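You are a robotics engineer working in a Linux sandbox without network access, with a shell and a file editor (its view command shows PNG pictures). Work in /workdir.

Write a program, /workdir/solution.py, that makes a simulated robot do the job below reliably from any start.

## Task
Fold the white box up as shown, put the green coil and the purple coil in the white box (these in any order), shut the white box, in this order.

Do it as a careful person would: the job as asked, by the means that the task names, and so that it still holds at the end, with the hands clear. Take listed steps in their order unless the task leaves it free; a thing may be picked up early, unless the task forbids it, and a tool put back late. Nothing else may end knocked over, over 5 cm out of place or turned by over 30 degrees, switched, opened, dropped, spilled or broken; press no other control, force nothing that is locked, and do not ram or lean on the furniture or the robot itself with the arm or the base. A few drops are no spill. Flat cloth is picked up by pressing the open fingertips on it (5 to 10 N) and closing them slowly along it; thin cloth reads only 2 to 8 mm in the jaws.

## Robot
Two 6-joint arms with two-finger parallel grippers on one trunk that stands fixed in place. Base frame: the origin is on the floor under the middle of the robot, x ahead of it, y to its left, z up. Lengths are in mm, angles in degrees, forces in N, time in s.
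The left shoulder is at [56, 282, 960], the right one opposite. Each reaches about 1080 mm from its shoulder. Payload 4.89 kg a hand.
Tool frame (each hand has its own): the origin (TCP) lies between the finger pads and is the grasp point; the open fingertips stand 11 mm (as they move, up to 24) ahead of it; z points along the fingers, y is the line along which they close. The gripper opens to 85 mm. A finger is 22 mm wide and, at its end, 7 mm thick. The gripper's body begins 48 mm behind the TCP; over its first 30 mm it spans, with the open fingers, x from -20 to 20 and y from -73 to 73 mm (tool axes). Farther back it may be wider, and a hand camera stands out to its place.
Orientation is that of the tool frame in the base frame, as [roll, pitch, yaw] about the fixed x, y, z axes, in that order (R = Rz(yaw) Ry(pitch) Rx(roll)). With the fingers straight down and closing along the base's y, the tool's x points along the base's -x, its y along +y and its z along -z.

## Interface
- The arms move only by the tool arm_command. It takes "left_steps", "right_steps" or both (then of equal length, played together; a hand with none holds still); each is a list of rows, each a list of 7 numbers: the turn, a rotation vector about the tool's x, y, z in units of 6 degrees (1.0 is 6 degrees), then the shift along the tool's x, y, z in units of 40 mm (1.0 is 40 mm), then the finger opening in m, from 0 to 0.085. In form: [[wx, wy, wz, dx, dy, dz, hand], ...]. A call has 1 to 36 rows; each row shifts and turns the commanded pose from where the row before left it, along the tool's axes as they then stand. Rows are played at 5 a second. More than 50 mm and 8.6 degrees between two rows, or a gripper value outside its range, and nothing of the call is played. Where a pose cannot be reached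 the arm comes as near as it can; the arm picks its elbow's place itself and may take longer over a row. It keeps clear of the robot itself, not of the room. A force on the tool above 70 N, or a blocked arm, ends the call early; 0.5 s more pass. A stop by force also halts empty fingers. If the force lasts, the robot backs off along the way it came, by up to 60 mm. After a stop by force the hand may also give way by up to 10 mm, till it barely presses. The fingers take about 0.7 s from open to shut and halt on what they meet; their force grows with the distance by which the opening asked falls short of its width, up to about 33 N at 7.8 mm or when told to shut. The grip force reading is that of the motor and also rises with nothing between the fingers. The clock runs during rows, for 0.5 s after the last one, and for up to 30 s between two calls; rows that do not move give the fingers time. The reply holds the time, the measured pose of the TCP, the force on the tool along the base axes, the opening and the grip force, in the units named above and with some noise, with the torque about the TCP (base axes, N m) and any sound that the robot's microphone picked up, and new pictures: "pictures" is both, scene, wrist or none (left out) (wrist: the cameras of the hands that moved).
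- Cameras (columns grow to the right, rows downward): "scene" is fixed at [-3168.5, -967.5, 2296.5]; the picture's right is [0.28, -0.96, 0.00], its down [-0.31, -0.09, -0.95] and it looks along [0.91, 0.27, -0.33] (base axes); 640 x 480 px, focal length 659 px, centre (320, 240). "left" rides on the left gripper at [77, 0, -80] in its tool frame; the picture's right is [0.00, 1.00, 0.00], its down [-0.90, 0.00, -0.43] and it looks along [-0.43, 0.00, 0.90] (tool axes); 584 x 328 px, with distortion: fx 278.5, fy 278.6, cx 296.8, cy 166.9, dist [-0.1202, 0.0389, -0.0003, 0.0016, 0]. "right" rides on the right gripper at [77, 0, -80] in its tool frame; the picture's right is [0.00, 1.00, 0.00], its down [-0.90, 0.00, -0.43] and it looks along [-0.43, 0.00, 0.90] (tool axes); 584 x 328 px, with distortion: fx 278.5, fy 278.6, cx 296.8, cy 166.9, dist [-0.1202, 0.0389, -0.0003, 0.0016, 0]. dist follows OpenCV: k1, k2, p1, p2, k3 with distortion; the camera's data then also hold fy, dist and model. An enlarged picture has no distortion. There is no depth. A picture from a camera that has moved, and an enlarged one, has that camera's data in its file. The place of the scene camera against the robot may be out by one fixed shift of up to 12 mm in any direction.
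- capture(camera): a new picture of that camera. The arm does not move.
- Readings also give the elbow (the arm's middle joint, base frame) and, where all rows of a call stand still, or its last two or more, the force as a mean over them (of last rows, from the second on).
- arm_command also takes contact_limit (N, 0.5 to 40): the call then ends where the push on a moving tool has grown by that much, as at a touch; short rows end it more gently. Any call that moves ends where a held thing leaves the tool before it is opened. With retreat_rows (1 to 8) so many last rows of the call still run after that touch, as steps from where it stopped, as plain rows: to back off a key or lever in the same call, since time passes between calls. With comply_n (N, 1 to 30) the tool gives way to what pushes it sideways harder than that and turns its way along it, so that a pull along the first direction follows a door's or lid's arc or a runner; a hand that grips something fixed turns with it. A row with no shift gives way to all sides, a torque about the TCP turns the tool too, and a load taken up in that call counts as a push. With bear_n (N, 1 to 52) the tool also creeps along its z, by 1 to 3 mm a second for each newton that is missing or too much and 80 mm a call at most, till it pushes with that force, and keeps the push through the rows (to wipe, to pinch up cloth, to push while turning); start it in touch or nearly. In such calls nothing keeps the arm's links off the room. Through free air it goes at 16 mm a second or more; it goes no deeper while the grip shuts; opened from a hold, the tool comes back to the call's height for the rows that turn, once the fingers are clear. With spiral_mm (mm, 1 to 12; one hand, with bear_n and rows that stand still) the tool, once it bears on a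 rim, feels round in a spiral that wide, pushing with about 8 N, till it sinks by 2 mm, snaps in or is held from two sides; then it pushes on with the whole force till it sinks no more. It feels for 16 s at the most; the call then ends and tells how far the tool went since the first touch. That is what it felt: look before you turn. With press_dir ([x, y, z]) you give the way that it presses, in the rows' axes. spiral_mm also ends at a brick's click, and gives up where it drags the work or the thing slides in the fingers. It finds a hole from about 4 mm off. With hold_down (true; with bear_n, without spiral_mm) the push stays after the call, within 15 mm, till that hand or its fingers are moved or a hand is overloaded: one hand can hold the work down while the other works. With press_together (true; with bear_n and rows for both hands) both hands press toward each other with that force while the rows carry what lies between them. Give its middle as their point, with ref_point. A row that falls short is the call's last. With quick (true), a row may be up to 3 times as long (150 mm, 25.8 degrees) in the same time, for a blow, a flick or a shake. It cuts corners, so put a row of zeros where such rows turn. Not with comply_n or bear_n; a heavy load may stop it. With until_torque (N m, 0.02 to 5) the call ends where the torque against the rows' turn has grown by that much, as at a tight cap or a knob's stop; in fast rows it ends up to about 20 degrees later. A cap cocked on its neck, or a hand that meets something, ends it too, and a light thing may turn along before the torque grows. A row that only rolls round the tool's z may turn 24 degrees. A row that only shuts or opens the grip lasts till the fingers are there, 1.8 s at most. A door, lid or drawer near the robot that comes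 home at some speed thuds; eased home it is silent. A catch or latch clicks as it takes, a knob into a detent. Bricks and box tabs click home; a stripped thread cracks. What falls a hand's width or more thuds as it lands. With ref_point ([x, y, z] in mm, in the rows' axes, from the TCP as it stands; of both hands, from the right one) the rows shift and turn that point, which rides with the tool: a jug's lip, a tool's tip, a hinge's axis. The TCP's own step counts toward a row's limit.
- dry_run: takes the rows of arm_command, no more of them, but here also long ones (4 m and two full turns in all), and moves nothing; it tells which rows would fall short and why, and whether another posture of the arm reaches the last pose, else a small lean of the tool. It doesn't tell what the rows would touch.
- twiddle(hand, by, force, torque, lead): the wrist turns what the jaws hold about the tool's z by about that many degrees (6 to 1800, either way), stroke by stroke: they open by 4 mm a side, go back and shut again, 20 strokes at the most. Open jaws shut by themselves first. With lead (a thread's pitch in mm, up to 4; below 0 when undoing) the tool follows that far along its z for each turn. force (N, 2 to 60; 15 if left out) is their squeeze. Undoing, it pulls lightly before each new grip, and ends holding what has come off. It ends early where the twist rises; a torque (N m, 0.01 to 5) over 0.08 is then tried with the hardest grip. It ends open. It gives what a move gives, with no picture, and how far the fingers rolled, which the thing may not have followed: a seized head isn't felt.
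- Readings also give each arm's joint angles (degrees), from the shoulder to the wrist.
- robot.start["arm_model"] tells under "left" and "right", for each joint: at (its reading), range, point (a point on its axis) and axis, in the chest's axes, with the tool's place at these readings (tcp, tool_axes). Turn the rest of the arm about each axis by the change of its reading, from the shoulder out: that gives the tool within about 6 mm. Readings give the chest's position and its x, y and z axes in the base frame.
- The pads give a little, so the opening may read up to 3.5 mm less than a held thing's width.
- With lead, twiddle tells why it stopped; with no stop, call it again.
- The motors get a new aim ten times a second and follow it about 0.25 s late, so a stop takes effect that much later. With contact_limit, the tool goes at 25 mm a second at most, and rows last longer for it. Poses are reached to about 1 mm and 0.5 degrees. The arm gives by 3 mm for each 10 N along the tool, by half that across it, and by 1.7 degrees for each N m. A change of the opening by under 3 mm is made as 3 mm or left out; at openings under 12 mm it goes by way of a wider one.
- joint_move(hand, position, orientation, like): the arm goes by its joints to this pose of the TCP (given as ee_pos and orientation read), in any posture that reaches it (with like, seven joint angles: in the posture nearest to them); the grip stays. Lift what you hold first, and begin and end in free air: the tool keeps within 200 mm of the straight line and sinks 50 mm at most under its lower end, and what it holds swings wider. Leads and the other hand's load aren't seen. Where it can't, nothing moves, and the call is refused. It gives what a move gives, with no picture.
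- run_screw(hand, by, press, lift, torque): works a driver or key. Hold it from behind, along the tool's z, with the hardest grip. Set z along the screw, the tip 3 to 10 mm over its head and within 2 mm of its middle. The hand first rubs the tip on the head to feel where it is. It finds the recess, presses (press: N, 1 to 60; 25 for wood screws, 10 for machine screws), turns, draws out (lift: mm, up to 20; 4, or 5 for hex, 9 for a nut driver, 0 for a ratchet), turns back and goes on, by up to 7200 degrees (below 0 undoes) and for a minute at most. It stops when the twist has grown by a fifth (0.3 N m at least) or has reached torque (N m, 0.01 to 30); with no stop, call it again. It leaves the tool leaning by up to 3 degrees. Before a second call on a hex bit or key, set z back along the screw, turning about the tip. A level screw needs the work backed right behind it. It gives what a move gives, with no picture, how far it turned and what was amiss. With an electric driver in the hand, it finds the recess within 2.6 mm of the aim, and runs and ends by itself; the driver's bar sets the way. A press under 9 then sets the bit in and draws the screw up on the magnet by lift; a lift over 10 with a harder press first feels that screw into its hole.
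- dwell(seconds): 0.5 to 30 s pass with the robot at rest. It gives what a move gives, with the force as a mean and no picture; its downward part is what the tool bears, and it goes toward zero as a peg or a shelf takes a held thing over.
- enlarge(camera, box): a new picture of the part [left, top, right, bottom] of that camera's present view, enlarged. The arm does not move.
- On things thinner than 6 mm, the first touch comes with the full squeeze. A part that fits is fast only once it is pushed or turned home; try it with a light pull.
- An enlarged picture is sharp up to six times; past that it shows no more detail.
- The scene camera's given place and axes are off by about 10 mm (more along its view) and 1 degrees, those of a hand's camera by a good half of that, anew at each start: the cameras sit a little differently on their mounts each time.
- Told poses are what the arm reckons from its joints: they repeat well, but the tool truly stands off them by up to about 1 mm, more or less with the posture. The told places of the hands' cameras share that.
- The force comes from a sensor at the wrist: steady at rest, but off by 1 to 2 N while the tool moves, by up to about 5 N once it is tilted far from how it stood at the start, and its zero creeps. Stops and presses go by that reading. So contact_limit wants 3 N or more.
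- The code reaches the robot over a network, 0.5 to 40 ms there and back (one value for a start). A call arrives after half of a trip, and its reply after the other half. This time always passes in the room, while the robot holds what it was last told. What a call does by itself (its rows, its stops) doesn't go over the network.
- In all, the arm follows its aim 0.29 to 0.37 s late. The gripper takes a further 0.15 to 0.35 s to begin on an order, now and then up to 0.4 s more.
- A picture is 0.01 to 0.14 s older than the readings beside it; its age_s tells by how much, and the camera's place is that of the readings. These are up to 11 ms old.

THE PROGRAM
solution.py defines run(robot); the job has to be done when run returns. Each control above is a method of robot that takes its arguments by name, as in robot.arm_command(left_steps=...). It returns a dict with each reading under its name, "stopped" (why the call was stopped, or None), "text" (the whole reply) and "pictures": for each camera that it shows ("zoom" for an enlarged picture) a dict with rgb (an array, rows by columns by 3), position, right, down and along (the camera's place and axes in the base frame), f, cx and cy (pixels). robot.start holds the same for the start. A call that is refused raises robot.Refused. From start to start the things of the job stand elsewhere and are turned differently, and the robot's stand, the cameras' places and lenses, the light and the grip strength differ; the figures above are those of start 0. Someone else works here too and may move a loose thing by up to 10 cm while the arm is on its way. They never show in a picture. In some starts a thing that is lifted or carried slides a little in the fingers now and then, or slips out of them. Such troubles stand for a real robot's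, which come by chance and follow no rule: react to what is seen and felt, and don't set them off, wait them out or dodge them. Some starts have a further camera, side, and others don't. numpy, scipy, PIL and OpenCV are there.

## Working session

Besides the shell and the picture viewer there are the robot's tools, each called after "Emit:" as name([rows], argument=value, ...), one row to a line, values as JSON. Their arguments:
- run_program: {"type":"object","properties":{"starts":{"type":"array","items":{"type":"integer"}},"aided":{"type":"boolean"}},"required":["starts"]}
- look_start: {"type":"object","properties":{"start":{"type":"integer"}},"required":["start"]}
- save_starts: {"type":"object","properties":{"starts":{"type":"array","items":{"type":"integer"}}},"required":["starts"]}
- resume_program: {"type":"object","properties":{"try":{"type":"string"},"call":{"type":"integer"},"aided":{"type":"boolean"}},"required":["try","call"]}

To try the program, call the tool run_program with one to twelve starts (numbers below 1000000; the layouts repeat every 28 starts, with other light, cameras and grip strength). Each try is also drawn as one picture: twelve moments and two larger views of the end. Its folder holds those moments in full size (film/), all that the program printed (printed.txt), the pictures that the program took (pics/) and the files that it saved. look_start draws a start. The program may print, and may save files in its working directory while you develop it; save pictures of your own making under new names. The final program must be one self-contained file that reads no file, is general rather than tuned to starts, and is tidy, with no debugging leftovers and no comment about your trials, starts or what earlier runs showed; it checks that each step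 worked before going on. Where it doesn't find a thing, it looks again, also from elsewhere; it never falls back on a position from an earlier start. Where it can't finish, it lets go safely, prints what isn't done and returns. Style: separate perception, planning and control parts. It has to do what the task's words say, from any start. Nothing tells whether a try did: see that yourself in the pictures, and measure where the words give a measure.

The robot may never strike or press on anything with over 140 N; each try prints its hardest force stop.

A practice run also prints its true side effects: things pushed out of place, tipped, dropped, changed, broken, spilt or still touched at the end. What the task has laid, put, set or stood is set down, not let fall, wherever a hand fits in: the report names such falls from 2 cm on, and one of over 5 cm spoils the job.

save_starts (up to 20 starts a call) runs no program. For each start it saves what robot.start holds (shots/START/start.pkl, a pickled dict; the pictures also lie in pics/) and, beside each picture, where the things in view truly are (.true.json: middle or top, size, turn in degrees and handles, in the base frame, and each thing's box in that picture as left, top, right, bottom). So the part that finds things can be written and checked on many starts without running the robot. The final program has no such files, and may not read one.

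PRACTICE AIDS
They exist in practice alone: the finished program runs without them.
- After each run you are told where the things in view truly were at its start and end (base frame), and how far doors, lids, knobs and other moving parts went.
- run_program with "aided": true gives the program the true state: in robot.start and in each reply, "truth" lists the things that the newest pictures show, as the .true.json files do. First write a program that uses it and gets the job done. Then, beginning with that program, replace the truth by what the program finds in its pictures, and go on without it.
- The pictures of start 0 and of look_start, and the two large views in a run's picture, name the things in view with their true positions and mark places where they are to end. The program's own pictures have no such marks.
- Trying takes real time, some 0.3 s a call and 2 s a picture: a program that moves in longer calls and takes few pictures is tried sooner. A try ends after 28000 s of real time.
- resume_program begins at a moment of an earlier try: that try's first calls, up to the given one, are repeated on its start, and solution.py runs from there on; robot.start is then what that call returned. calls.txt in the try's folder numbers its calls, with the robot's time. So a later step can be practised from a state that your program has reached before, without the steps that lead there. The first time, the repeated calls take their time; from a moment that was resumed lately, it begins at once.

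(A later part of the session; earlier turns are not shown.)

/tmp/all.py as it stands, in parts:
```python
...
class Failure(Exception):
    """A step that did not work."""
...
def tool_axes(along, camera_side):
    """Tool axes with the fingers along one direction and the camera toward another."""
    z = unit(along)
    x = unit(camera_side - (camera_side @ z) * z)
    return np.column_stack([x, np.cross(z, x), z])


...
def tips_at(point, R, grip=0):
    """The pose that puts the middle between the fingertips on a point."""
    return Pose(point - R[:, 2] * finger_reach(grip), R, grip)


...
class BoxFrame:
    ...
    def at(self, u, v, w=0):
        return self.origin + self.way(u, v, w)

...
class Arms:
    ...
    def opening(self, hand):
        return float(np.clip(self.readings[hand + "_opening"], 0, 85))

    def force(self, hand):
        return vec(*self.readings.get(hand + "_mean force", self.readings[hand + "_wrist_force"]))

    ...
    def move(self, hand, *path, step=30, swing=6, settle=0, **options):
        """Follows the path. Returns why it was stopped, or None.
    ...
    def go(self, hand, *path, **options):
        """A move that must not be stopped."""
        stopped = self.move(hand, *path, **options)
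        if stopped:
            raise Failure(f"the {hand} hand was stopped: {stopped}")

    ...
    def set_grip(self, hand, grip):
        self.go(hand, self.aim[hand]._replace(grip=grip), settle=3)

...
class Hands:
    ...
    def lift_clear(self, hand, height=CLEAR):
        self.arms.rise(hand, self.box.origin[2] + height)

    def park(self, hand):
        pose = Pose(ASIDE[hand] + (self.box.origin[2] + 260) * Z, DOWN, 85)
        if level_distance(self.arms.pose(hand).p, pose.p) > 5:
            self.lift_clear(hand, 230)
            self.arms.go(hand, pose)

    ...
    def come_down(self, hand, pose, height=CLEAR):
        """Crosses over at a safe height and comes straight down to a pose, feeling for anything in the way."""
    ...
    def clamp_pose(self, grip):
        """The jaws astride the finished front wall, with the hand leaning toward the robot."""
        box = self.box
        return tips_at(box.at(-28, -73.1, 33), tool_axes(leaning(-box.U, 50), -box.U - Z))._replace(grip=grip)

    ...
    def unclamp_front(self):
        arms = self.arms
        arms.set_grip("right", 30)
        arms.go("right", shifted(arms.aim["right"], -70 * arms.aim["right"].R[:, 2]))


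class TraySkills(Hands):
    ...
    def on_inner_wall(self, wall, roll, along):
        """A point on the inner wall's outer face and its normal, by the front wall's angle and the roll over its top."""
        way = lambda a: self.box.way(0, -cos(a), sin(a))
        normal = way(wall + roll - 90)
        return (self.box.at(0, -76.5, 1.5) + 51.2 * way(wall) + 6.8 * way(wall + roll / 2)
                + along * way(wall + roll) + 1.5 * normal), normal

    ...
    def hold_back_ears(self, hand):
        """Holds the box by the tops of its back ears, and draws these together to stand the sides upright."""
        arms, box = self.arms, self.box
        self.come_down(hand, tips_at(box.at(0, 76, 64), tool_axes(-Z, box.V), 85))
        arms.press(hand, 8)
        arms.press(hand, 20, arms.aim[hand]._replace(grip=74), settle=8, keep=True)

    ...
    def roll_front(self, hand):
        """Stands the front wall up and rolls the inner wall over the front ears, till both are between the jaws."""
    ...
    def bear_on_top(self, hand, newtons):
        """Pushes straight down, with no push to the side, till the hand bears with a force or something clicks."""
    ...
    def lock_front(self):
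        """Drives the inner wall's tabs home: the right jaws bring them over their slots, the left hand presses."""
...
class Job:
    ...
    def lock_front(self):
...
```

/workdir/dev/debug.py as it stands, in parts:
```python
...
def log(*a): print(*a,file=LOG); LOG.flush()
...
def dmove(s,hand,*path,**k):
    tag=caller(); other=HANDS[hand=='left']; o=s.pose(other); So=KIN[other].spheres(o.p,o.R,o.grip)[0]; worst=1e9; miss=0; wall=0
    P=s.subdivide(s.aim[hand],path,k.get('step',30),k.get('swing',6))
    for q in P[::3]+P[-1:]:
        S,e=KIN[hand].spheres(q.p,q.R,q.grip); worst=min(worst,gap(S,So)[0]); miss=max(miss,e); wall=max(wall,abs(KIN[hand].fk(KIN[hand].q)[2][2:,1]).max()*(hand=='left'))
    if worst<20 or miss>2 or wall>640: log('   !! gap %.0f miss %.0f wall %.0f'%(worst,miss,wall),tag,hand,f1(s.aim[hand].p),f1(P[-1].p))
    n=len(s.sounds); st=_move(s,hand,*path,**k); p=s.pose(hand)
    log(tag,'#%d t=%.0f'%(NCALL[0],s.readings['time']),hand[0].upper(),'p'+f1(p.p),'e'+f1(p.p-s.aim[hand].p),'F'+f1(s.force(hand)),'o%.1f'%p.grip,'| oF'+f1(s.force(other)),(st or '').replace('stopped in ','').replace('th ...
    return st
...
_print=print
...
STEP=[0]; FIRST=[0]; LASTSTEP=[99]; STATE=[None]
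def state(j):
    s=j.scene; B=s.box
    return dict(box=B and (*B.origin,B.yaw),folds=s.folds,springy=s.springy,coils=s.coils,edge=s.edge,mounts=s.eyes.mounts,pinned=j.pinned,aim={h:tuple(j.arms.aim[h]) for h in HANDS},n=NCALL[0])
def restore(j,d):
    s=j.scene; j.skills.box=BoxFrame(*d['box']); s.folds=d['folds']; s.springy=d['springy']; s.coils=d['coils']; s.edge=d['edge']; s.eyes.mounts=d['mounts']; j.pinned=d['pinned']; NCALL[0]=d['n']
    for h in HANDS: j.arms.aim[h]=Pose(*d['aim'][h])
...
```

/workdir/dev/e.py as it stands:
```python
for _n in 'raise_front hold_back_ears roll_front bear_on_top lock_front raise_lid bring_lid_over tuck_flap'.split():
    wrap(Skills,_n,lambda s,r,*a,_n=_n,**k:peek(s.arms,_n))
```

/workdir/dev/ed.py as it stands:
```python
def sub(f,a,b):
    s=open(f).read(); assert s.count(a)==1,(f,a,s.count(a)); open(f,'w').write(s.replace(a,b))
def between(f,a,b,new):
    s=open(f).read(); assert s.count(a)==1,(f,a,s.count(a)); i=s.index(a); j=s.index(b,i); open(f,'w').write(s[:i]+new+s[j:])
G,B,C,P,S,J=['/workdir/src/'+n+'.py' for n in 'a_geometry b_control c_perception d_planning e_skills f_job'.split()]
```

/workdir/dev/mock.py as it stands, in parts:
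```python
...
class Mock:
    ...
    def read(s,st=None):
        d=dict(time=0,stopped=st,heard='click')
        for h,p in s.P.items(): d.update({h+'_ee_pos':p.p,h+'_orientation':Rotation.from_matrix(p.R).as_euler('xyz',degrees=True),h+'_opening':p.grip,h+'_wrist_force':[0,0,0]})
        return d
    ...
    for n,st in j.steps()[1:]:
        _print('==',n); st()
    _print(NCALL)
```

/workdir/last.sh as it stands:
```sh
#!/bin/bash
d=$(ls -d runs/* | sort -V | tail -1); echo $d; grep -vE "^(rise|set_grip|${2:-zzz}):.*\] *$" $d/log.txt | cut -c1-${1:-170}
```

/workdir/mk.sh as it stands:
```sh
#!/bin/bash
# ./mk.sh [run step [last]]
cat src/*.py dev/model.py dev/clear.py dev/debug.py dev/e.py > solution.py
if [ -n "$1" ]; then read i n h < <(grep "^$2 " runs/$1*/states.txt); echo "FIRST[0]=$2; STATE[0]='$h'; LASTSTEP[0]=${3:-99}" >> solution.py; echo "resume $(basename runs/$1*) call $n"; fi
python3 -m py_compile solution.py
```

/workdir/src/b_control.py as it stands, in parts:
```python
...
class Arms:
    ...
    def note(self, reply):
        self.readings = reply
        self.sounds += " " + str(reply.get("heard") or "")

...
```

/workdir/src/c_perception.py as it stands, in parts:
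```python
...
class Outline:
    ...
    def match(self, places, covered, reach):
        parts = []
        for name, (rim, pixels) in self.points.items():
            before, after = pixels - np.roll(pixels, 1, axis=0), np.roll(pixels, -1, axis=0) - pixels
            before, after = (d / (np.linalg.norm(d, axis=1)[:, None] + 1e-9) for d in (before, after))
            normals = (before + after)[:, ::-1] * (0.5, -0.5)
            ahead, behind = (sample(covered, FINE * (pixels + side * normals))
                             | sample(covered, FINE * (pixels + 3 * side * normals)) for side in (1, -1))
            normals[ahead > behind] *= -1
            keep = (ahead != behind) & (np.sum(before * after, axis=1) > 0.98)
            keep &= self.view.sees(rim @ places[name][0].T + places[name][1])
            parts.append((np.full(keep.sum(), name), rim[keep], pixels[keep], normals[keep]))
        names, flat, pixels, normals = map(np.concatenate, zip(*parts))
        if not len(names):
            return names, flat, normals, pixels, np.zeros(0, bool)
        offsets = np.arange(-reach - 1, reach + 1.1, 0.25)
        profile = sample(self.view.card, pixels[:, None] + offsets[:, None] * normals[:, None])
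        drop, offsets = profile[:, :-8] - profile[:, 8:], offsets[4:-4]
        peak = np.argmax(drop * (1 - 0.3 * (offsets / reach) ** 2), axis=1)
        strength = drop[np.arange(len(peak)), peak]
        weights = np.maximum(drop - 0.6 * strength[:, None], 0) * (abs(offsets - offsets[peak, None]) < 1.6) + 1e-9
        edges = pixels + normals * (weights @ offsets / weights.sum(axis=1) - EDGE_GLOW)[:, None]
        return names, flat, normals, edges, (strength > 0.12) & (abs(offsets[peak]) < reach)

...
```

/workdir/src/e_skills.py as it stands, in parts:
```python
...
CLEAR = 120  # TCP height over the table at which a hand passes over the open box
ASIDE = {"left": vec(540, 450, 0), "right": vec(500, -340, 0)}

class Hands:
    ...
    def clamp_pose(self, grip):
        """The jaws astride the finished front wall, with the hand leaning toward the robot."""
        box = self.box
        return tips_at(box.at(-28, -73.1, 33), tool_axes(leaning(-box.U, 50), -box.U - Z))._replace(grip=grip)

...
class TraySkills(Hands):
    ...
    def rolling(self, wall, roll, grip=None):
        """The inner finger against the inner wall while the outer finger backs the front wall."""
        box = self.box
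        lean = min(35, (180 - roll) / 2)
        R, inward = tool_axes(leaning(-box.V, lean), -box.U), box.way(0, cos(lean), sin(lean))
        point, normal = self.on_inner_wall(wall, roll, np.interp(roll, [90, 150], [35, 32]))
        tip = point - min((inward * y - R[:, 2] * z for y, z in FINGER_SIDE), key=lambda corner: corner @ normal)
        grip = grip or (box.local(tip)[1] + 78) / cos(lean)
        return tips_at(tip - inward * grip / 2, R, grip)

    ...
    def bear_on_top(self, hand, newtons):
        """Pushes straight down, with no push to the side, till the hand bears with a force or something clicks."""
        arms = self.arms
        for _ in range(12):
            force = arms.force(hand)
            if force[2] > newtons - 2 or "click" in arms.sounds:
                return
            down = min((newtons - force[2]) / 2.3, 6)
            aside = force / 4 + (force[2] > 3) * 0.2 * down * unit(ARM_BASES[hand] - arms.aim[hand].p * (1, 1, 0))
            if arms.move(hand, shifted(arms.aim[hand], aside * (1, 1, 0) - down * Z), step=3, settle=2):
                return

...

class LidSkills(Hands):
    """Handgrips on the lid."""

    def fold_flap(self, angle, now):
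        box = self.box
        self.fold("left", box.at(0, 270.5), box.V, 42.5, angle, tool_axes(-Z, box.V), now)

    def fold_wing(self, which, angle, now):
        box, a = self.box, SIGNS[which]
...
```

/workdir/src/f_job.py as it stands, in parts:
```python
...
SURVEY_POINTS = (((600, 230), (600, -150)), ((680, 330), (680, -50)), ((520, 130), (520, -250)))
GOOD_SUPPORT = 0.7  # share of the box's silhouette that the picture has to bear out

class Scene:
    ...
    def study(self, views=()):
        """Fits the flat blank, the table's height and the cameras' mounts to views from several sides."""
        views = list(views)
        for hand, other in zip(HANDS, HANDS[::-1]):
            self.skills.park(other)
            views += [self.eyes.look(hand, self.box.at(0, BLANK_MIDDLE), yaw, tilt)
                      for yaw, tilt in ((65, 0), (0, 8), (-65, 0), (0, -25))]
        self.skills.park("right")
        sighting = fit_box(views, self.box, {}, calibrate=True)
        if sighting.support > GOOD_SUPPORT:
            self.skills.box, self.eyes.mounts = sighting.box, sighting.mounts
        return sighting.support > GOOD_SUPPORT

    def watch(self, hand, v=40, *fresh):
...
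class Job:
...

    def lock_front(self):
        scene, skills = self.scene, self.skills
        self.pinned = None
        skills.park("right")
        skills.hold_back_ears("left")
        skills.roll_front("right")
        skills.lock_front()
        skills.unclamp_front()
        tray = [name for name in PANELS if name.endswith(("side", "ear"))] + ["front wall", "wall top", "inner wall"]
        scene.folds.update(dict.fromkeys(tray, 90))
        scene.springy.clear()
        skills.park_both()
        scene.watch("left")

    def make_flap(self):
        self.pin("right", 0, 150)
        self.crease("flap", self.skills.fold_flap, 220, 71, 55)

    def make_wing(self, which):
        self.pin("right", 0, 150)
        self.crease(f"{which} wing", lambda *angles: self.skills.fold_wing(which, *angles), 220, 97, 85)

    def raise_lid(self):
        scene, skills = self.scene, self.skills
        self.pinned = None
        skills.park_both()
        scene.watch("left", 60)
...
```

View /workdir/pics/a.png

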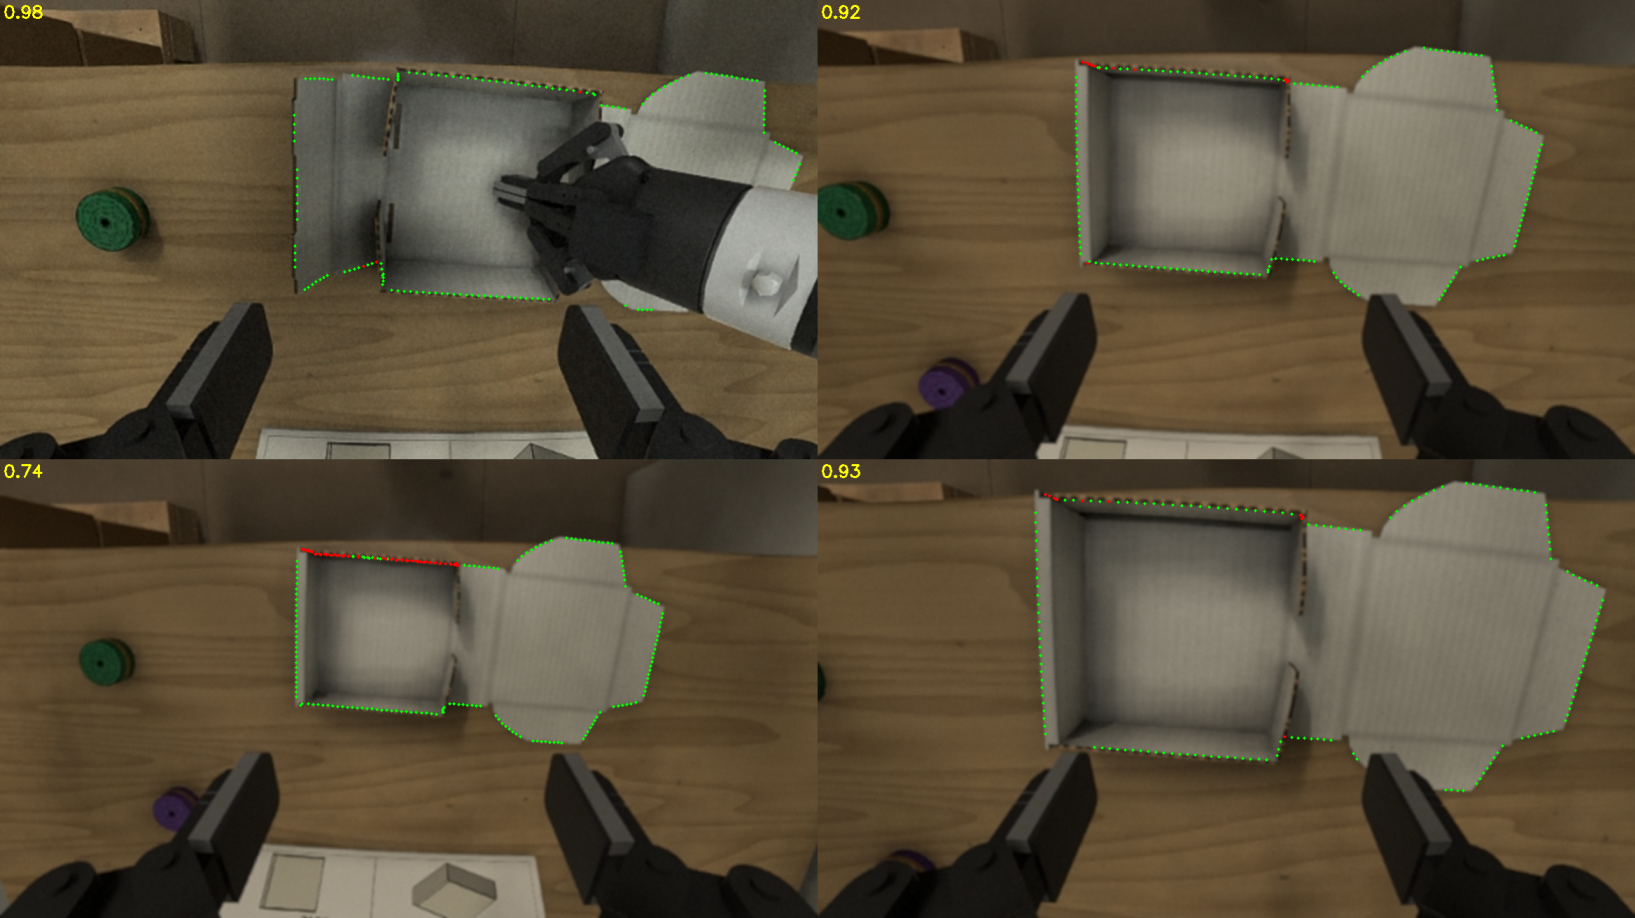

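```bash
cd /workdir && python3 - <<'E'
exec(open('dev/ed.py').read())
sub(C,'''            before, after = (d / (np.linalg.norm(d, axis=1)[:, None] + 1e-9) for d in (before, after))
''','''            spacing = np.linalg.norm(after, axis=1)
            before, after = (d / (np.linalg.norm(d, axis=1)[:, None] + 1e-9) for d in (before, after))
''')
sub(C,'(np.sum(before * after, axis=1) > 0.98)','(np.sum(before * after, axis=1) > 0.98) & (spacing > 1.5)')
sub(J,'GOOD_SUPPORT = 0.7 ','GOOD_SUPPORT = 0.65 ')
E
./mk.sh 052 7; grep -c . runs/052_start2/calls.txt; sed -n '1,3p;14,18p' runs/052_start2/calls.txt | cut -c1-100
```

```text
resume 052_start2 call 260
341
1 1.9 s arm_command
2 3.6 s arm_command
3 5.1 s arm_command
14 25.5 s arm_command
15 25.6 s capture
16 26.5 s arm_command
17 29.4 s arm_command
18 33.7 s arm_command
```

Emit:
resume_program(try="052_start2", call=260, aided=true)

```text
start 2: the program ran to its end; ended at 1031 s after 272 calls; force stops 1, the hardest at 70 N; side effects: none; picture: runs/053_start2/film.png
truly, at the start (base frame, mm): white box middle [804.0, 107.0, 741.0], turned -2.0 degrees; coil middle [717.0, -217.0, 752.0], turned 16.0 degrees; white box inside top [804.0, 109.0, 743.0], turned -2.0 degrees; coil middle [910.0, -164.0, 752.0], turned 82.0 degrees; white box left lid wing middle [720.0, 312.0, 741.0], turned to 0.0 degrees (shut 90.0, open 0.0); white box left back ear middle [706.0, 212.0, 741.0], turned to 0.0 degrees (shut 90.0, open 0.0); white box left side middle [702.0, 111.0, 741.0], turned to -0.0 degrees (shut 90.0, open 0.0); white box lid middle [812.0, 306.0, 741.0], turned to 0.0 degrees (shut 90.0, open 0.0); white box back wall middle [808.0, 209.0, 741.0], turned to -0.0 degrees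 (shut 90.0, open 0.0); white box lid flap middle [815.0, 398.0, 741.0], turned to 0.0 degrees (shut 90.0, open 0.0); white box left front ear middle [699.0, 8.0, 741.0], turned to -0.0 degrees (shut 90.0, open 0.0); white box right lid wing middle [903.0, 306.0, 741.0], turned to 0.0 degrees (shut 90.0, open 0.0); white box right back ear middle [910.0, 205.0, 741.0], turned to 0.0 degrees (shut 90.0, open 0.0); white box inner wall middle [798.0, -53.0, 741.0], turned to 0.0 degrees (shut 90.0, open 0.0); white box wall top middle [799.0, -24.0, 741.0], turned to -0.0 degrees (shut 90.0, open 0.0)
truly, at the end (base frame, mm): white box middle [610.0, 106.0, 742.0], turned -3.0 degrees; coil middle [717.0, -217.0, 752.0], turned 16.0 degrees; white box inside top [610.0, 108.0, 743.0], turned -3.0 degrees; coil middle [910.0, -164.0, 752.0], turned 82.0 degrees; white box lid flap middle [625.0, 397.0, 742.0], turned to 0.0 degrees (shut 90.0, open 0.0); white box left lid wing middle [529.0, 313.0, 742.0], turned to 0.0 degrees (shut 90.0, open 0.0); white box lid middle [620.0, 305.0, 741.0], turned to 0.0 degrees (shut 90.0, open 0.0); white box right lid wing middle [711.0, 304.0, 742.0], turned to 0.1 degrees (shut 90.0, open 0.0); white box left back ear middle [566.0, 184.0, 766.0], turned to 84.2 degrees (shut 90.0, open 0.0); white box back wall middle [615.0, 208.0, 742.0], turned to -0.0 degrees (shut 90.0, open 0.0); white box right back ear middle [661.0, 181.0, 766.0], turned to 82.3 degrees (shut 90.0, open 0.0); white box left side middle [534.0, 110.0, 767.0], turned to 91.4 degrees (shut 90.0, open 0.0); white box wall top middle [606.0, 33.0, 792.0], turned to 90.9 degrees (shut 90.0, open 0.0); white box right side middle [685.0, 102.0, 767.0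], turned to 91.5 degrees (shut 90.0, open 0.0); white box front wall middle [606.0, 29.0, 767.0], turned to 89.5 degrees (shut 90.0, open 0.0)
truly, parts that move: white box left lid wing turns from 90 (shut) to 0 (open) degrees: 0 at the start, 0 to 0 on the way, 0 at the end; white box left back ear turns from 90 (shut) to 0 (open) degrees: 0 at the start, 0 to 86.8 on the way, 84.2 at the end; white box left side turns from 90 (shut) to 0 (open) degrees: -0 at the start, -0 to 92 on the way, 91.4 at the end; white box lid turns from 90 (shut) to 0 (open) degrees: 0 at the start, -0.2 to 0.1 on the way, 0 at the end; white box back wall turns from 90 (shut) to 0 (open) degrees: -0 at the start, -0.6 to 2.1 on the way, -0 at the end; white box lid flap turns from 90 (shut) to 0 (open) degrees: 0 at the start, 0 to 0 on the way, 0 at the end; white box left front ear turns from 90 (shut) to 0 (open) degrees: -0 at the start, -0 to 102 on the way, 89.6 at the end; white box right lid wing turns from 90 (shut) to 0 (open) degrees: 0 at the start, 0 to 0.1 on the way, 0.1 at the end
Trying again: the right hand was stopped: stopped in row 1 (left hand): the force on the tool passed its limit at 70 N (the readings are from after the stop); the commanded pose is now the measured one.
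Trying again: the tabs did not click home.
Trying again: the tabs did not click home.
Stopped: the tabs did not click home. Not done: roll and lock the front wall; fold the lid's flap; fold the far wing; fold the near wing; raise the lid; put the coils in the box; shut the box.
```

```bash
cd /workdir && ./last.sh 175 "park|look" | head -75
```

```text
runs/053_start2
== STEP 7 roll and lock the front wall call 260
hold_back_ears:848 #262 t=557 L p[686.9,133.9,844.5] e[-2.5,-1.7,-15.8] F[0.2,0.5,-1.7] o0.0 | oF[-0.2,-0.2,-0.1]  
hold_back_ears:848 #263 t=558 L p[686.6,133.8,860.3] e[-0.3,-0.1,-0.0] F[0.5,0.7,-1.5] o0.0 | oF[-0.1,-0.1,-0.1]  
hold_back_ears:848 #264 t=560 L p[692.9,177.0,860.5] e[0.4,-0.3,0.2] F[-0.3,1.3,-0.2] o85.0 | oF[-0.1,0.2,0.3]  
hold_back_ears:848 #265 t=562 L p[693.4,176.7,815.2] e[0.9,-0.6,-0.1] F[-0.1,0.9,0.0] o85.0 | oF[-0.2,-0.1,-0.1]  
hold_back_ears:849 #266 t=564 L p[693.3,177.0,802.0] e[0.8,-0.3,-13.3] F[-0.0,1.2,3.0] o85.0 | oF[-0.1,0.1,-0.0]  
hold_back_ears:850 #267 t=568 L p[693.7,176.9,802.8] e[0.4,-0.1,0.8] F[-2.2,2.1,20.3] o77.3 | oF[-0.2,0.1,0.1]  
  LOOK hold_back_ears 687,101,741 y-4 t0 ls92 rs92 lfe88 rfe88 lbe84 rbe83 fw46 wt6
roll_front:866 #269 t=572 R p[671.8,-131.1,860.8] e[0.9,-0.9,0.5] F[-0.7,-1.7,-0.5] o50.8 | oF[-1.9,1.9,19.9]  
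roll_front:866 #270 t=574 R p[670.8,-131.7,822.7] e[-0.1,-1.5,0.8] F[-0.5,-1.9,-0.3] o50.8 | oF[-2.1,1.8,19.9]  
roll_front:867 #271 t=580 R p[683.3,30.6,804.5] e[1.0,-1.6,2.3] F[-0.8,-3.6,2.6] o51.5 | oF[-1.9,1.8,19.6]  
roll_front:870 #273 t=585 R p[683.0,30.8,790.5] e[0.7,-0.0,1.6] F[0.5,-0.6,4.7] o38.0 | oF[-1.8,1.5,20.2]  
roll_front:870 #274 t=587 R p[682.7,30.4,788.6] e[0.5,0.3,0.8] F[0.7,0.1,3.8] o26.9 | oF[-2.0,1.5,20.2]  
roll_front:870 #276 t=590 R p[682.0,29.8,786.9] e[-0.2,0.4,0.3] F[1.1,1.2,0.8] o20.0 | oF[-2.1,1.4,20.1]  
roll_front:870 #277 t=592 R p[681.9,29.3,786.3] e[-0.2,0.5,0.3] F[0.5,0.2,1.3] o13.6 | oF[-2.0,1.3,20.1]  
  LOOK roll_front 688,101,741 y-4 t0 ls92 rs92 lfe90 rfe90 lbe84 rbe83 fw89 wt72 iw100
lock_front:887 #279 t=595 R p[637.4,31.2,788.1] e[2.0,-0.7,-1.0] F[5.6,3.3,1.7] o14.7 | oF[-3.2,-0.6,19.5]  
lock_front:888 #280 t=597 R p[637.4,30.9,787.6] e[2.0,-1.0,-1.5] F[5.4,3.5,0.2] o12.0 | oF[-3.3,-0.6,19.4]  
lock_front:889 #282 t=599 L p[692.5,175.9,860.4] e[-0.7,0.0,0.1] F[-0.2,0.7,-0.4] o73.6 | oF[-1.2,1.9,0.4]  
lock_front:892 #283 t=601 L p[702.9,31.2,840.2] e[0.6,-0.1,-0.1] F[-0.1,1.1,-0.2] o0.0 | oF[-0.6,2.3,0.8]  
lock_front:892 #284 t=602 L p[702.7,31.3,827.9] e[0.4,0.0,-0.9] F[-0.3,1.0,0.0] o0.0 | oF[-1.1,2.3,0.5]  
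bear_on_top:881 #285 t=604 L p[703.0,31.4,824.0] e[0.7,-0.1,1.2] F[0.1,0.9,2.7] o0.0 | oF[-0.9,2.2,-1.8]  
bear_on_top:881 #286 t=606 L p[703.3,31.4,821.9] e[1.0,-0.4,5.1] F[-1.4,1.0,10.6] o0.0 | oF[-0.3,2.2,-7.1]  
bear_on_top:881 #287 t=607 L p[703.0,31.6,821.5] e[2.1,-1.0,10.7] F[-0.6,-0.1,21.5] o0.0 | oF[-1.1,2.1,-10.0]  
bear_on_top:881 #288 t=609 L p[703.1,31.6,821.5] e[3.4,-1.6,16.7] F[-1.4,-1.5,32.2] o0.0 | oF[-1.5,2.5,-12.3]  
bear_on_top:881 #289 t=611 L p[702.7,31.7,821.2] e[4.4,-1.8,22.4] F[0.1,-1.0,42.8] o0.0 | oF[-2.3,2.8,-14.9]  
bear_on_top:881 #290 t=612 L p[702.6,31.7,821.1] e[4.8,-1.8,25.4] F[-1.0,-0.4,48.9] o0.0 | oF[-2.5,2.7,-16.3]  
  LOOK bear_on_top 668,103,743 y-4 t1 ls92 rs92 lfe90 rfe90 lbe84 rbe76 fw90 wt70 iw110
lock_front:894 #292 t=613 R p[637.7,31.9,786.7] e[0.0,0.0,0.0] F[-2.7,2.7,-15.5] o14.0 | oF[-1.3,-0.2,50.0] row 1 (left hand): F passed its limit at 70 N (the click, click
  PRINT Trying again: the right hand was stopped: stopped in row 1 (left hand): the force on the tool passed its limit at 70 N (the readings are from after the stop); the comm
withdraw:685 #295 t=621 R p[637.6,32.0,785.5] e[0.1,-0.1,-0.1] F[-1.0,2.5,1.3] o32.0 | oF[-0.0,0.0,-0.3]  
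   poor fit 0.48
  SEE [668.4,102.8,740.3] y-3.7 err [-0.6,-0.2,-0.7] 0.3 sup0.93 ls92/91 rs91/91 lfe79/90 rfe79/90 lbe90/84 rbe73/76 fw92/89 iw90/90
drag:707 #300 t=636 L p[671.5,153.0,860.2] e[-0.1,0.3,-0.1] F[0.0,0.5,0.1] o0.0 | oF[0.0,0.0,0.4]  
drag:707 #301 t=640 L p[672.2,153.0,773.9] e[0.6,0.3,0.1] F[0.0,0.5,0.1] o0.0 | oF[-0.1,0.1,0.4]  
drag:708 #302 t=643 L p[672.4,152.8,767.5] e[0.8,0.1,-6.3] F[-3.3,1.7,11.8] o0.0 | oF[-0.2,-0.1,0.3]  
drag:710 #303 t=645 L p[645.9,150.3,767.5] e[2.9,0.3,0.0] F[5.7,1.5,13.4] o0.0 | oF[-0.2,-0.1,0.3]  
drag:711 #304 t=646 L p[644.0,150.2,853.9] e[-1.9,-0.1,-6.4] F[0.2,0.7,-0.4] o0.0 | oF[-0.2,0.1,0.4]  
drag:711 #305 t=647 L p[644.0,149.9,859.9] e[0.0,-0.3,-0.4] F[0.1,0.4,-0.8] o0.0 | oF[-0.1,0.2,0.4]  
  SEE [643.6,100.7,740.3] y-4.4 err [-1.4,0.7,-0.7] -0.4 sup0.92 ls93/91 rs91/91 lfe78/90 rfe79/90 lbe90/84 rbe73/76 fw92/89 iw94/90
hold_back_ears:848 #309 t=656 L p[649.2,175.8,860.1] e[-0.2,-0.6,-0.2] F[-0.3,0.6,-0.3] o85.0 | oF[-0.1,0.1,-0.1]  
hold_back_ears:848 #310 t=658 L p[648.8,176.0,815.0] e[-0.6,-0.4,-0.3] F[0.0,0.8,0.0] o85.0 | oF[0.0,-0.1,-0.1]  
hold_back_ears:849 #311 t=660 L p[649.5,175.9,801.1] e[0.1,-0.5,-14.2] F[-0.8,0.9,4.3] o85.0 | oF[-0.1,-0.1,0.1]  
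hold_back_ears:850 #312 t=663 L p[649.7,175.6,803.6] e[0.2,-0.3,2.5] F[-2.6,0.6,20.5] o78.0 | oF[-0.2,-0.2,0.2]  
  LOOK hold_back_ears 646,100,743 y-4 t1 ls92 rs92 lfe90 rfe90 lbe86 rbe78 fw90 wt89 iw90
roll_front:866 #314 t=666 R p[626.8,-131.0,861.0] e[1.1,-0.1,0.7] F[-1.0,-1.5,0.1] o50.8 | oF[-2.7,0.5,20.6]  
roll_front:866 #315 t=669 R p[626.5,-130.7,823.0] e[0.8,0.2,1.1] F[-0.8,-1.3,0.2] o50.8 | oF[-2.5,0.6,20.3]  
roll_front:867 #316 t=675 R p[639.7,31.6,803.6] e[1.5,0.2,1.4] F[-0.7,-1.6,-0.1] o50.8 | oF[-2.2,0.6,20.1]  
roll_front:870 #317 t=678 R p[638.6,30.1,790.4] e[0.5,0.1,1.5] F[0.0,-1.6,-0.5] o37.3 | oF[-2.1,0.8,20.2]  
roll_front:870 #318 t=681 R p[639.0,29.3,789.3] e[1.0,0.0,1.5] F[-0.4,-1.1,-0.3] o25.3 | oF[-2.1,0.8,20.2]  
roll_front:870 #319 t=683 R p[638.8,29.0,788.6] e[0.8,0.4,2.0] F[-0.1,-1.0,0.1] o18.4 | oF[-2.0,0.8,20.3]  
roll_front:870 #320 t=685 R p[638.8,28.4,787.0] e[0.8,0.4,1.0] F[-0.2,-1.5,0.3] o12.9 | oF[-2.0,0.8,20.2]  
  LOOK roll_front 646,100,743 y-4 t1 ls92 rs92 lfe90 rfe90 lbe86 rbe78 fw90 wt89 iw90
lock_front:887 #322 t=688 R p[592.6,32.3,790.3] e[1.3,0.9,1.2] F[-0.9,2.0,2.0] o12.4 | oF[-2.1,0.4,20.2]  
lock_front:888 #323 t=690 R p[592.3,31.4,790.6] e[1.0,0.0,1.5] F[-1.1,-0.2,1.6] o9.7 | oF[-2.0,0.6,20.3]  
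lock_front:889 #325 t=692 L p[649.4,175.1,860.3] e[-0.3,-0.1,-0.0] F[-0.1,0.5,-0.3] o74.3 | oF[-1.3,1.8,1.4]  
lock_front:892 #326 t=694 L p[658.1,30.3,840.2] e[-0.1,-0.0,-0.1] F[-0.3,0.7,-0.3] o0.0 | oF[-1.3,1.8,1.5]  
lock_front:892 #327 t=695 L p[658.0,30.3,828.9] e[-0.2,-0.0,0.1] F[0.1,0.5,-0.5] o0.0 | oF[-1.1,2.5,1.3]  
bear_on_top:881 #328 t=696 L p[658.3,30.2,822.8] e[0.1,-0.3,-0.0] F[0.1,0.5,-0.1] o0.0 | oF[-1.1,2.0,1.5]  
bear_on_top:881 #329 t=698 L p[658.4,30.1,819.0] e[0.1,-0.5,2.2] F[-0.6,-0.7,5.1] o0.0 | oF[-0.9,2.3,1.6]  
bear_on_top:881 #330 t=700 L p[658.2,30.2,818.5] e[1.1,-0.9,7.7] F[-1.4,-0.4,15.8] o0.0 | oF[-1.7,2.5,0.6]  
bear_on_top:881 #331 t=702 L p[658.1,30.5,818.5] e[2.4,-1.1,13.7] F[0.7,0.0,27.5] o0.0 | oF[-1.5,2.9,-0.5]  
bear_on_top:881 #332 t=703 L p[658.0,30.5,818.4] e[3.1,-1.8,19.6] F[0.5,0.7,39.5] o0.0 | oF[-0.9,3.0,-0.6]  
bear_on_top:881 #333 t=705 L p[657.9,30.6,818.3] e[3.6,-2.4,24.0] F[-1.5,-0.0,47.6] o0.0 | oF[-0.3,3.4,-1.1]  
bear_on_top:881 #334 t=706 L p[657.9,30.7,818.2] e[4.2,-2.4,25.0] F[0.1,-0.6,49.1] o0.0 | oF[-0.4,3.5,-1.2]  
  LOOK bear_on_top 646,102,742 y-4 t0 ls92 rs92 lfe90 rfe90 lbe84 rbe79 fw90 wt91 iw90
lock_front:894 #336 t=708 R p[591.7,32.8,790.8] e[-1.0,0.3,0.6] F[-1.0,2.4,-1.2] o14.5 | oF[0.4,0.5,48.6]  
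   !! gap 16 miss 0 wall 305 bear_on_top:881 left [653.7,33.1,793.2] [652.8,33.8,787.2]
bear_on_top:881 #337 t=710 L p[657.8,31.0,817.9] e[5.0,-2.8,30.7] F[-0.8,1.1,60.5] o0.0 | oF[-1.0,2.0,0.8]  
   !! gap 15 miss 0 wall 305 bear_on_top:881 left [652.8,33.8,787.2] [652.3,34.3,785.7]
bear_on_top:881 #338 t=711 L p[657.7,30.9,817.9] e[5.4,-3.4,32.2] F[-1.3,1.2,62.7] o0.0 | oF[-1.0,2.0,0.8]  
  LOOK bear_on_top 646,102,742 y-4 t0 ls92 rs92 lfe90 rfe90 lbe84 rbe79 fw90 wt94 iw86
lock_front:896 #340 t=712 L p[656.3,31.9,818.3] e[-1.4,1.0,-22.0] F[6.9,-2.9,17.9] o0.0 | oF[-1.3,1.9,1.3]  
lock_front:896 #341 t=713 L p[653.4,33.4,830.0] e[-2.9,1.5,-10.3] F[0.0,0.6,-0.4] o0.0 | oF[-1.0,1.9,1.3]  
```

```bash
cd /workdir && python3 - <<'E'
exec(open('dev/ed.py').read())
sub(S,'''        point, normal = self.on_inner_wall(wall, roll, np.interp(roll, [90, 150], [35, 32]))
''','''        point, normal = self.on_inner_wall(wall, roll, np.interp(roll, [90, 150], [35, 32]))
        point += CLAMP_U * box.U
''')
sub(S,'box.at(-28, -73.1, 33)','box.at(CLAMP_U, -73.1, 33)')
sub(S,'ASIDE = {','CLAMP_U = -28  # where along the front wall the right hand works\nASIDE = {')
between(S,'    def lock_front(self','class LidSkills','''    def lock_front(self):
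        """Drives the inner wall's tabs home: the right jaws bring them over their slots, the left hand presses."""
        arms, box = self.arms, self.box
        arms.set_grip("right", 18)
        arms.go("right", self.clamp_pose(18), settle=2)
        for u in (20, 35, 12, 28):
            for _ in range(3):
                arms.set_grip("right", 0)
                if arms.opening("right") < 10:
                    break
                arms.set_grip("right", 15)
            above = tips_at(box.at(u, -69, 64), tool_axes(-Z, box.V))
            self.come_down("left", above, 100)
            self.bear_on_top("left", 42)
            arms.move("right", arms.aim["right"]._replace(grip=14), settle=3)
            self.bear_on_top("left", 64)
            arms.go("left", above)
            if self.is_locked():
                return
        raise Failure("the tabs did not click home")

    def is_locked(self):
        return "click" in self.arms.sounds


''')
sub(S,'if force[2] > newtons - 2 or "click" in arms.sounds:','if force[2] > newtons - 2 or self.is_locked():')
sub(J,'''        skills.park("right")
        skills.hold_back_ears("left")
        skills.roll_front("right")
        skills.lock_front()
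        skills.unclamp_front()
''','''        if not skills.is_locked():
            skills.park("right")
            skills.hold_back_ears("left")
            skills.roll_front("right")
            skills.lock_front()
            skills.lift_clear("left")
            skills.unclamp_front()
''')
sub('dev/debug.py',"pinned=j.pinned,aim","pinned=j.pinned,sounds=j.arms.sounds,aim")
sub('dev/debug.py',"NCALL[0]=d['n']","NCALL[0]=d['n']; j.arms.sounds=d.get('sounds','')")
sub('dev/mock.py',"heard='click')","heard='click' if NCALL[0]%7==0 and STEP[0]>=7 else '')")
sub('dev/mock.py',"_print('==',n); st()","_print('==',n); STEP[0]=7*('lock' in n); st()")
sub('dev/debug.py',"    log(tag,'#%d","    if n<len(s.sounds) and not s.sounds[n:].strip(): s.sounds=s.sounds[:n]\n    log(tag,'#%d")
sub(B,'''        self.sounds += " " + str(reply.get("heard") or "")''','''        self.sounds += str(reply.get("heard") or "")''')
E
python3 dev/mock.py 2>&1 | awk '!s[$0]++' | grep -v "fold:" | head -30; ./mk.sh 052 7
```

```text
######### 576
== slide the blank into reach
== fold the far side
== fold the near side
== fold the back ears
== fold the front ears
== raise the front wall
== roll and lock the front wall
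== fold the lid's flap
== fold the far wing
== fold the near wing
== raise the lid
   !! gap 279 miss 0 wall 641 raise_lid:938 left [540.0,450.0,1000.0] [695.5,360.2,860.0]
== put the coils in the box
== shut the box
[335]
######### 690
   !! gap 279 miss 0 wall 648 raise_lid:938 left [540.0,450.0,1000.0] [809.5,360.2,860.0]
[654]
resume 052_start2 call 260
```

Emit:
resume_program(try="052_start2", call=260, aided=true)

```text
start 2: the program ran to its end; ended at 1094 s after 229 calls; force stops 0; side effects: none; picture: runs/054_start2/film.png
truly, at the start (base frame, mm): white box middle [804.0, 107.0, 741.0], turned -2.0 degrees; coil middle [717.0, -217.0, 752.0], turned 16.0 degrees; white box inside top [804.0, 109.0, 743.0], turned -2.0 degrees; coil middle [910.0, -164.0, 752.0], turned 82.0 degrees; white box left lid wing middle [720.0, 312.0, 741.0], turned to 0.0 degrees (shut 90.0, open 0.0); white box left back ear middle [706.0, 212.0, 741.0], turned to 0.0 degrees (shut 90.0, open 0.0); white box left side middle [702.0, 111.0, 741.0], turned to -0.0 degrees (shut 90.0, open 0.0); white box lid middle [812.0, 306.0, 741.0], turned to 0.0 degrees (shut 90.0, open 0.0); white box back wall middle [808.0, 209.0, 741.0], turned to -0.0 degrees (shut 90.0, open 0.0); white box lid flap middle [815.0, 398.0, 741.0], turned to 0.0 degrees (shut 90.0, open 0.0); white box left front ear middle [699.0, 8.0, 741.0], turned to -0.0 degrees (shut 90.0, open 0.0); white box right lid wing middle [903.0, 306.0, 741.0], turned to 0.0 degrees (shut 90.0, open 0.0); white box right back ear middle [910.0, 205.0, 741.0], turned to 0.0 degrees (shut 90.0, open 0.0); white box inner wall middle [798.0, -53.0, 741.0], turned to 0.0 degrees (shut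 90.0, open 0.0); white box wall top middle [799.0, -24.0, 741.0], turned to -0.0 degrees (shut 90.0, open 0.0)
truly, at the end (base frame, mm): white box back wall middle [653.0, 176.0, 767.0], turned to 87.6 degrees (shut 90.0, open 0.0); white box left lid wing middle [580.0, 107.0, 773.0], turned to 99.5 degrees (shut 90.0, open 0.0); white box lid middle [649.0, 106.0, 792.0], turned to 92.5 degrees (shut 90.0, open 0.0); white box left side middle [572.0, 104.0, 767.0], turned to 90.2 degrees (shut 90.0, open 0.0); white box wall top middle [644.0, 25.0, 793.0], turned to 86.2 degrees (shut 90.0, open 0.0)
truly, parts that move: white box left lid wing turns from 90 (shut) to 0 (open) degrees: 0 at the start, 0 to 166 on the way, 99.5 at the end; white box left back ear turns from 90 (shut) to 0 (open) degrees: 0 at the start, 0 to 90 on the way, 89.5 at the end; white box left side turns from 90 (shut) to 0 (open) degrees: -0 at the start, -0 to 92 on the way, 90.2 at the end; white box lid turns from 90 (shut) to 0 (open) degrees: 0 at the start, -1 to 92.5 on the way, 92.5 at the end; white box back wall turns from 90 (shut) to 0 (open) degrees: -0 at the start, -0.1 to 90.5 on the way, 87.6 at the end; white box lid flap turns from 90 (shut) to 0 (open) degrees: 0 at the start, 0 to 122 on the way, 87.2 at the end; white box left front ear turns from 90 (shut) to 0 (open) degrees: -0 at the start, -0 to 89.9 on the way, 89.6 at the end; white box right lid wing turns from 90 (shut) to 0 (open) degrees: 0 at the start, 0 to 164.7 on the way, 96.9 at the end
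Trying again: the jaws shut on nothing.
The box is folded, holds both coils and is shut.
```

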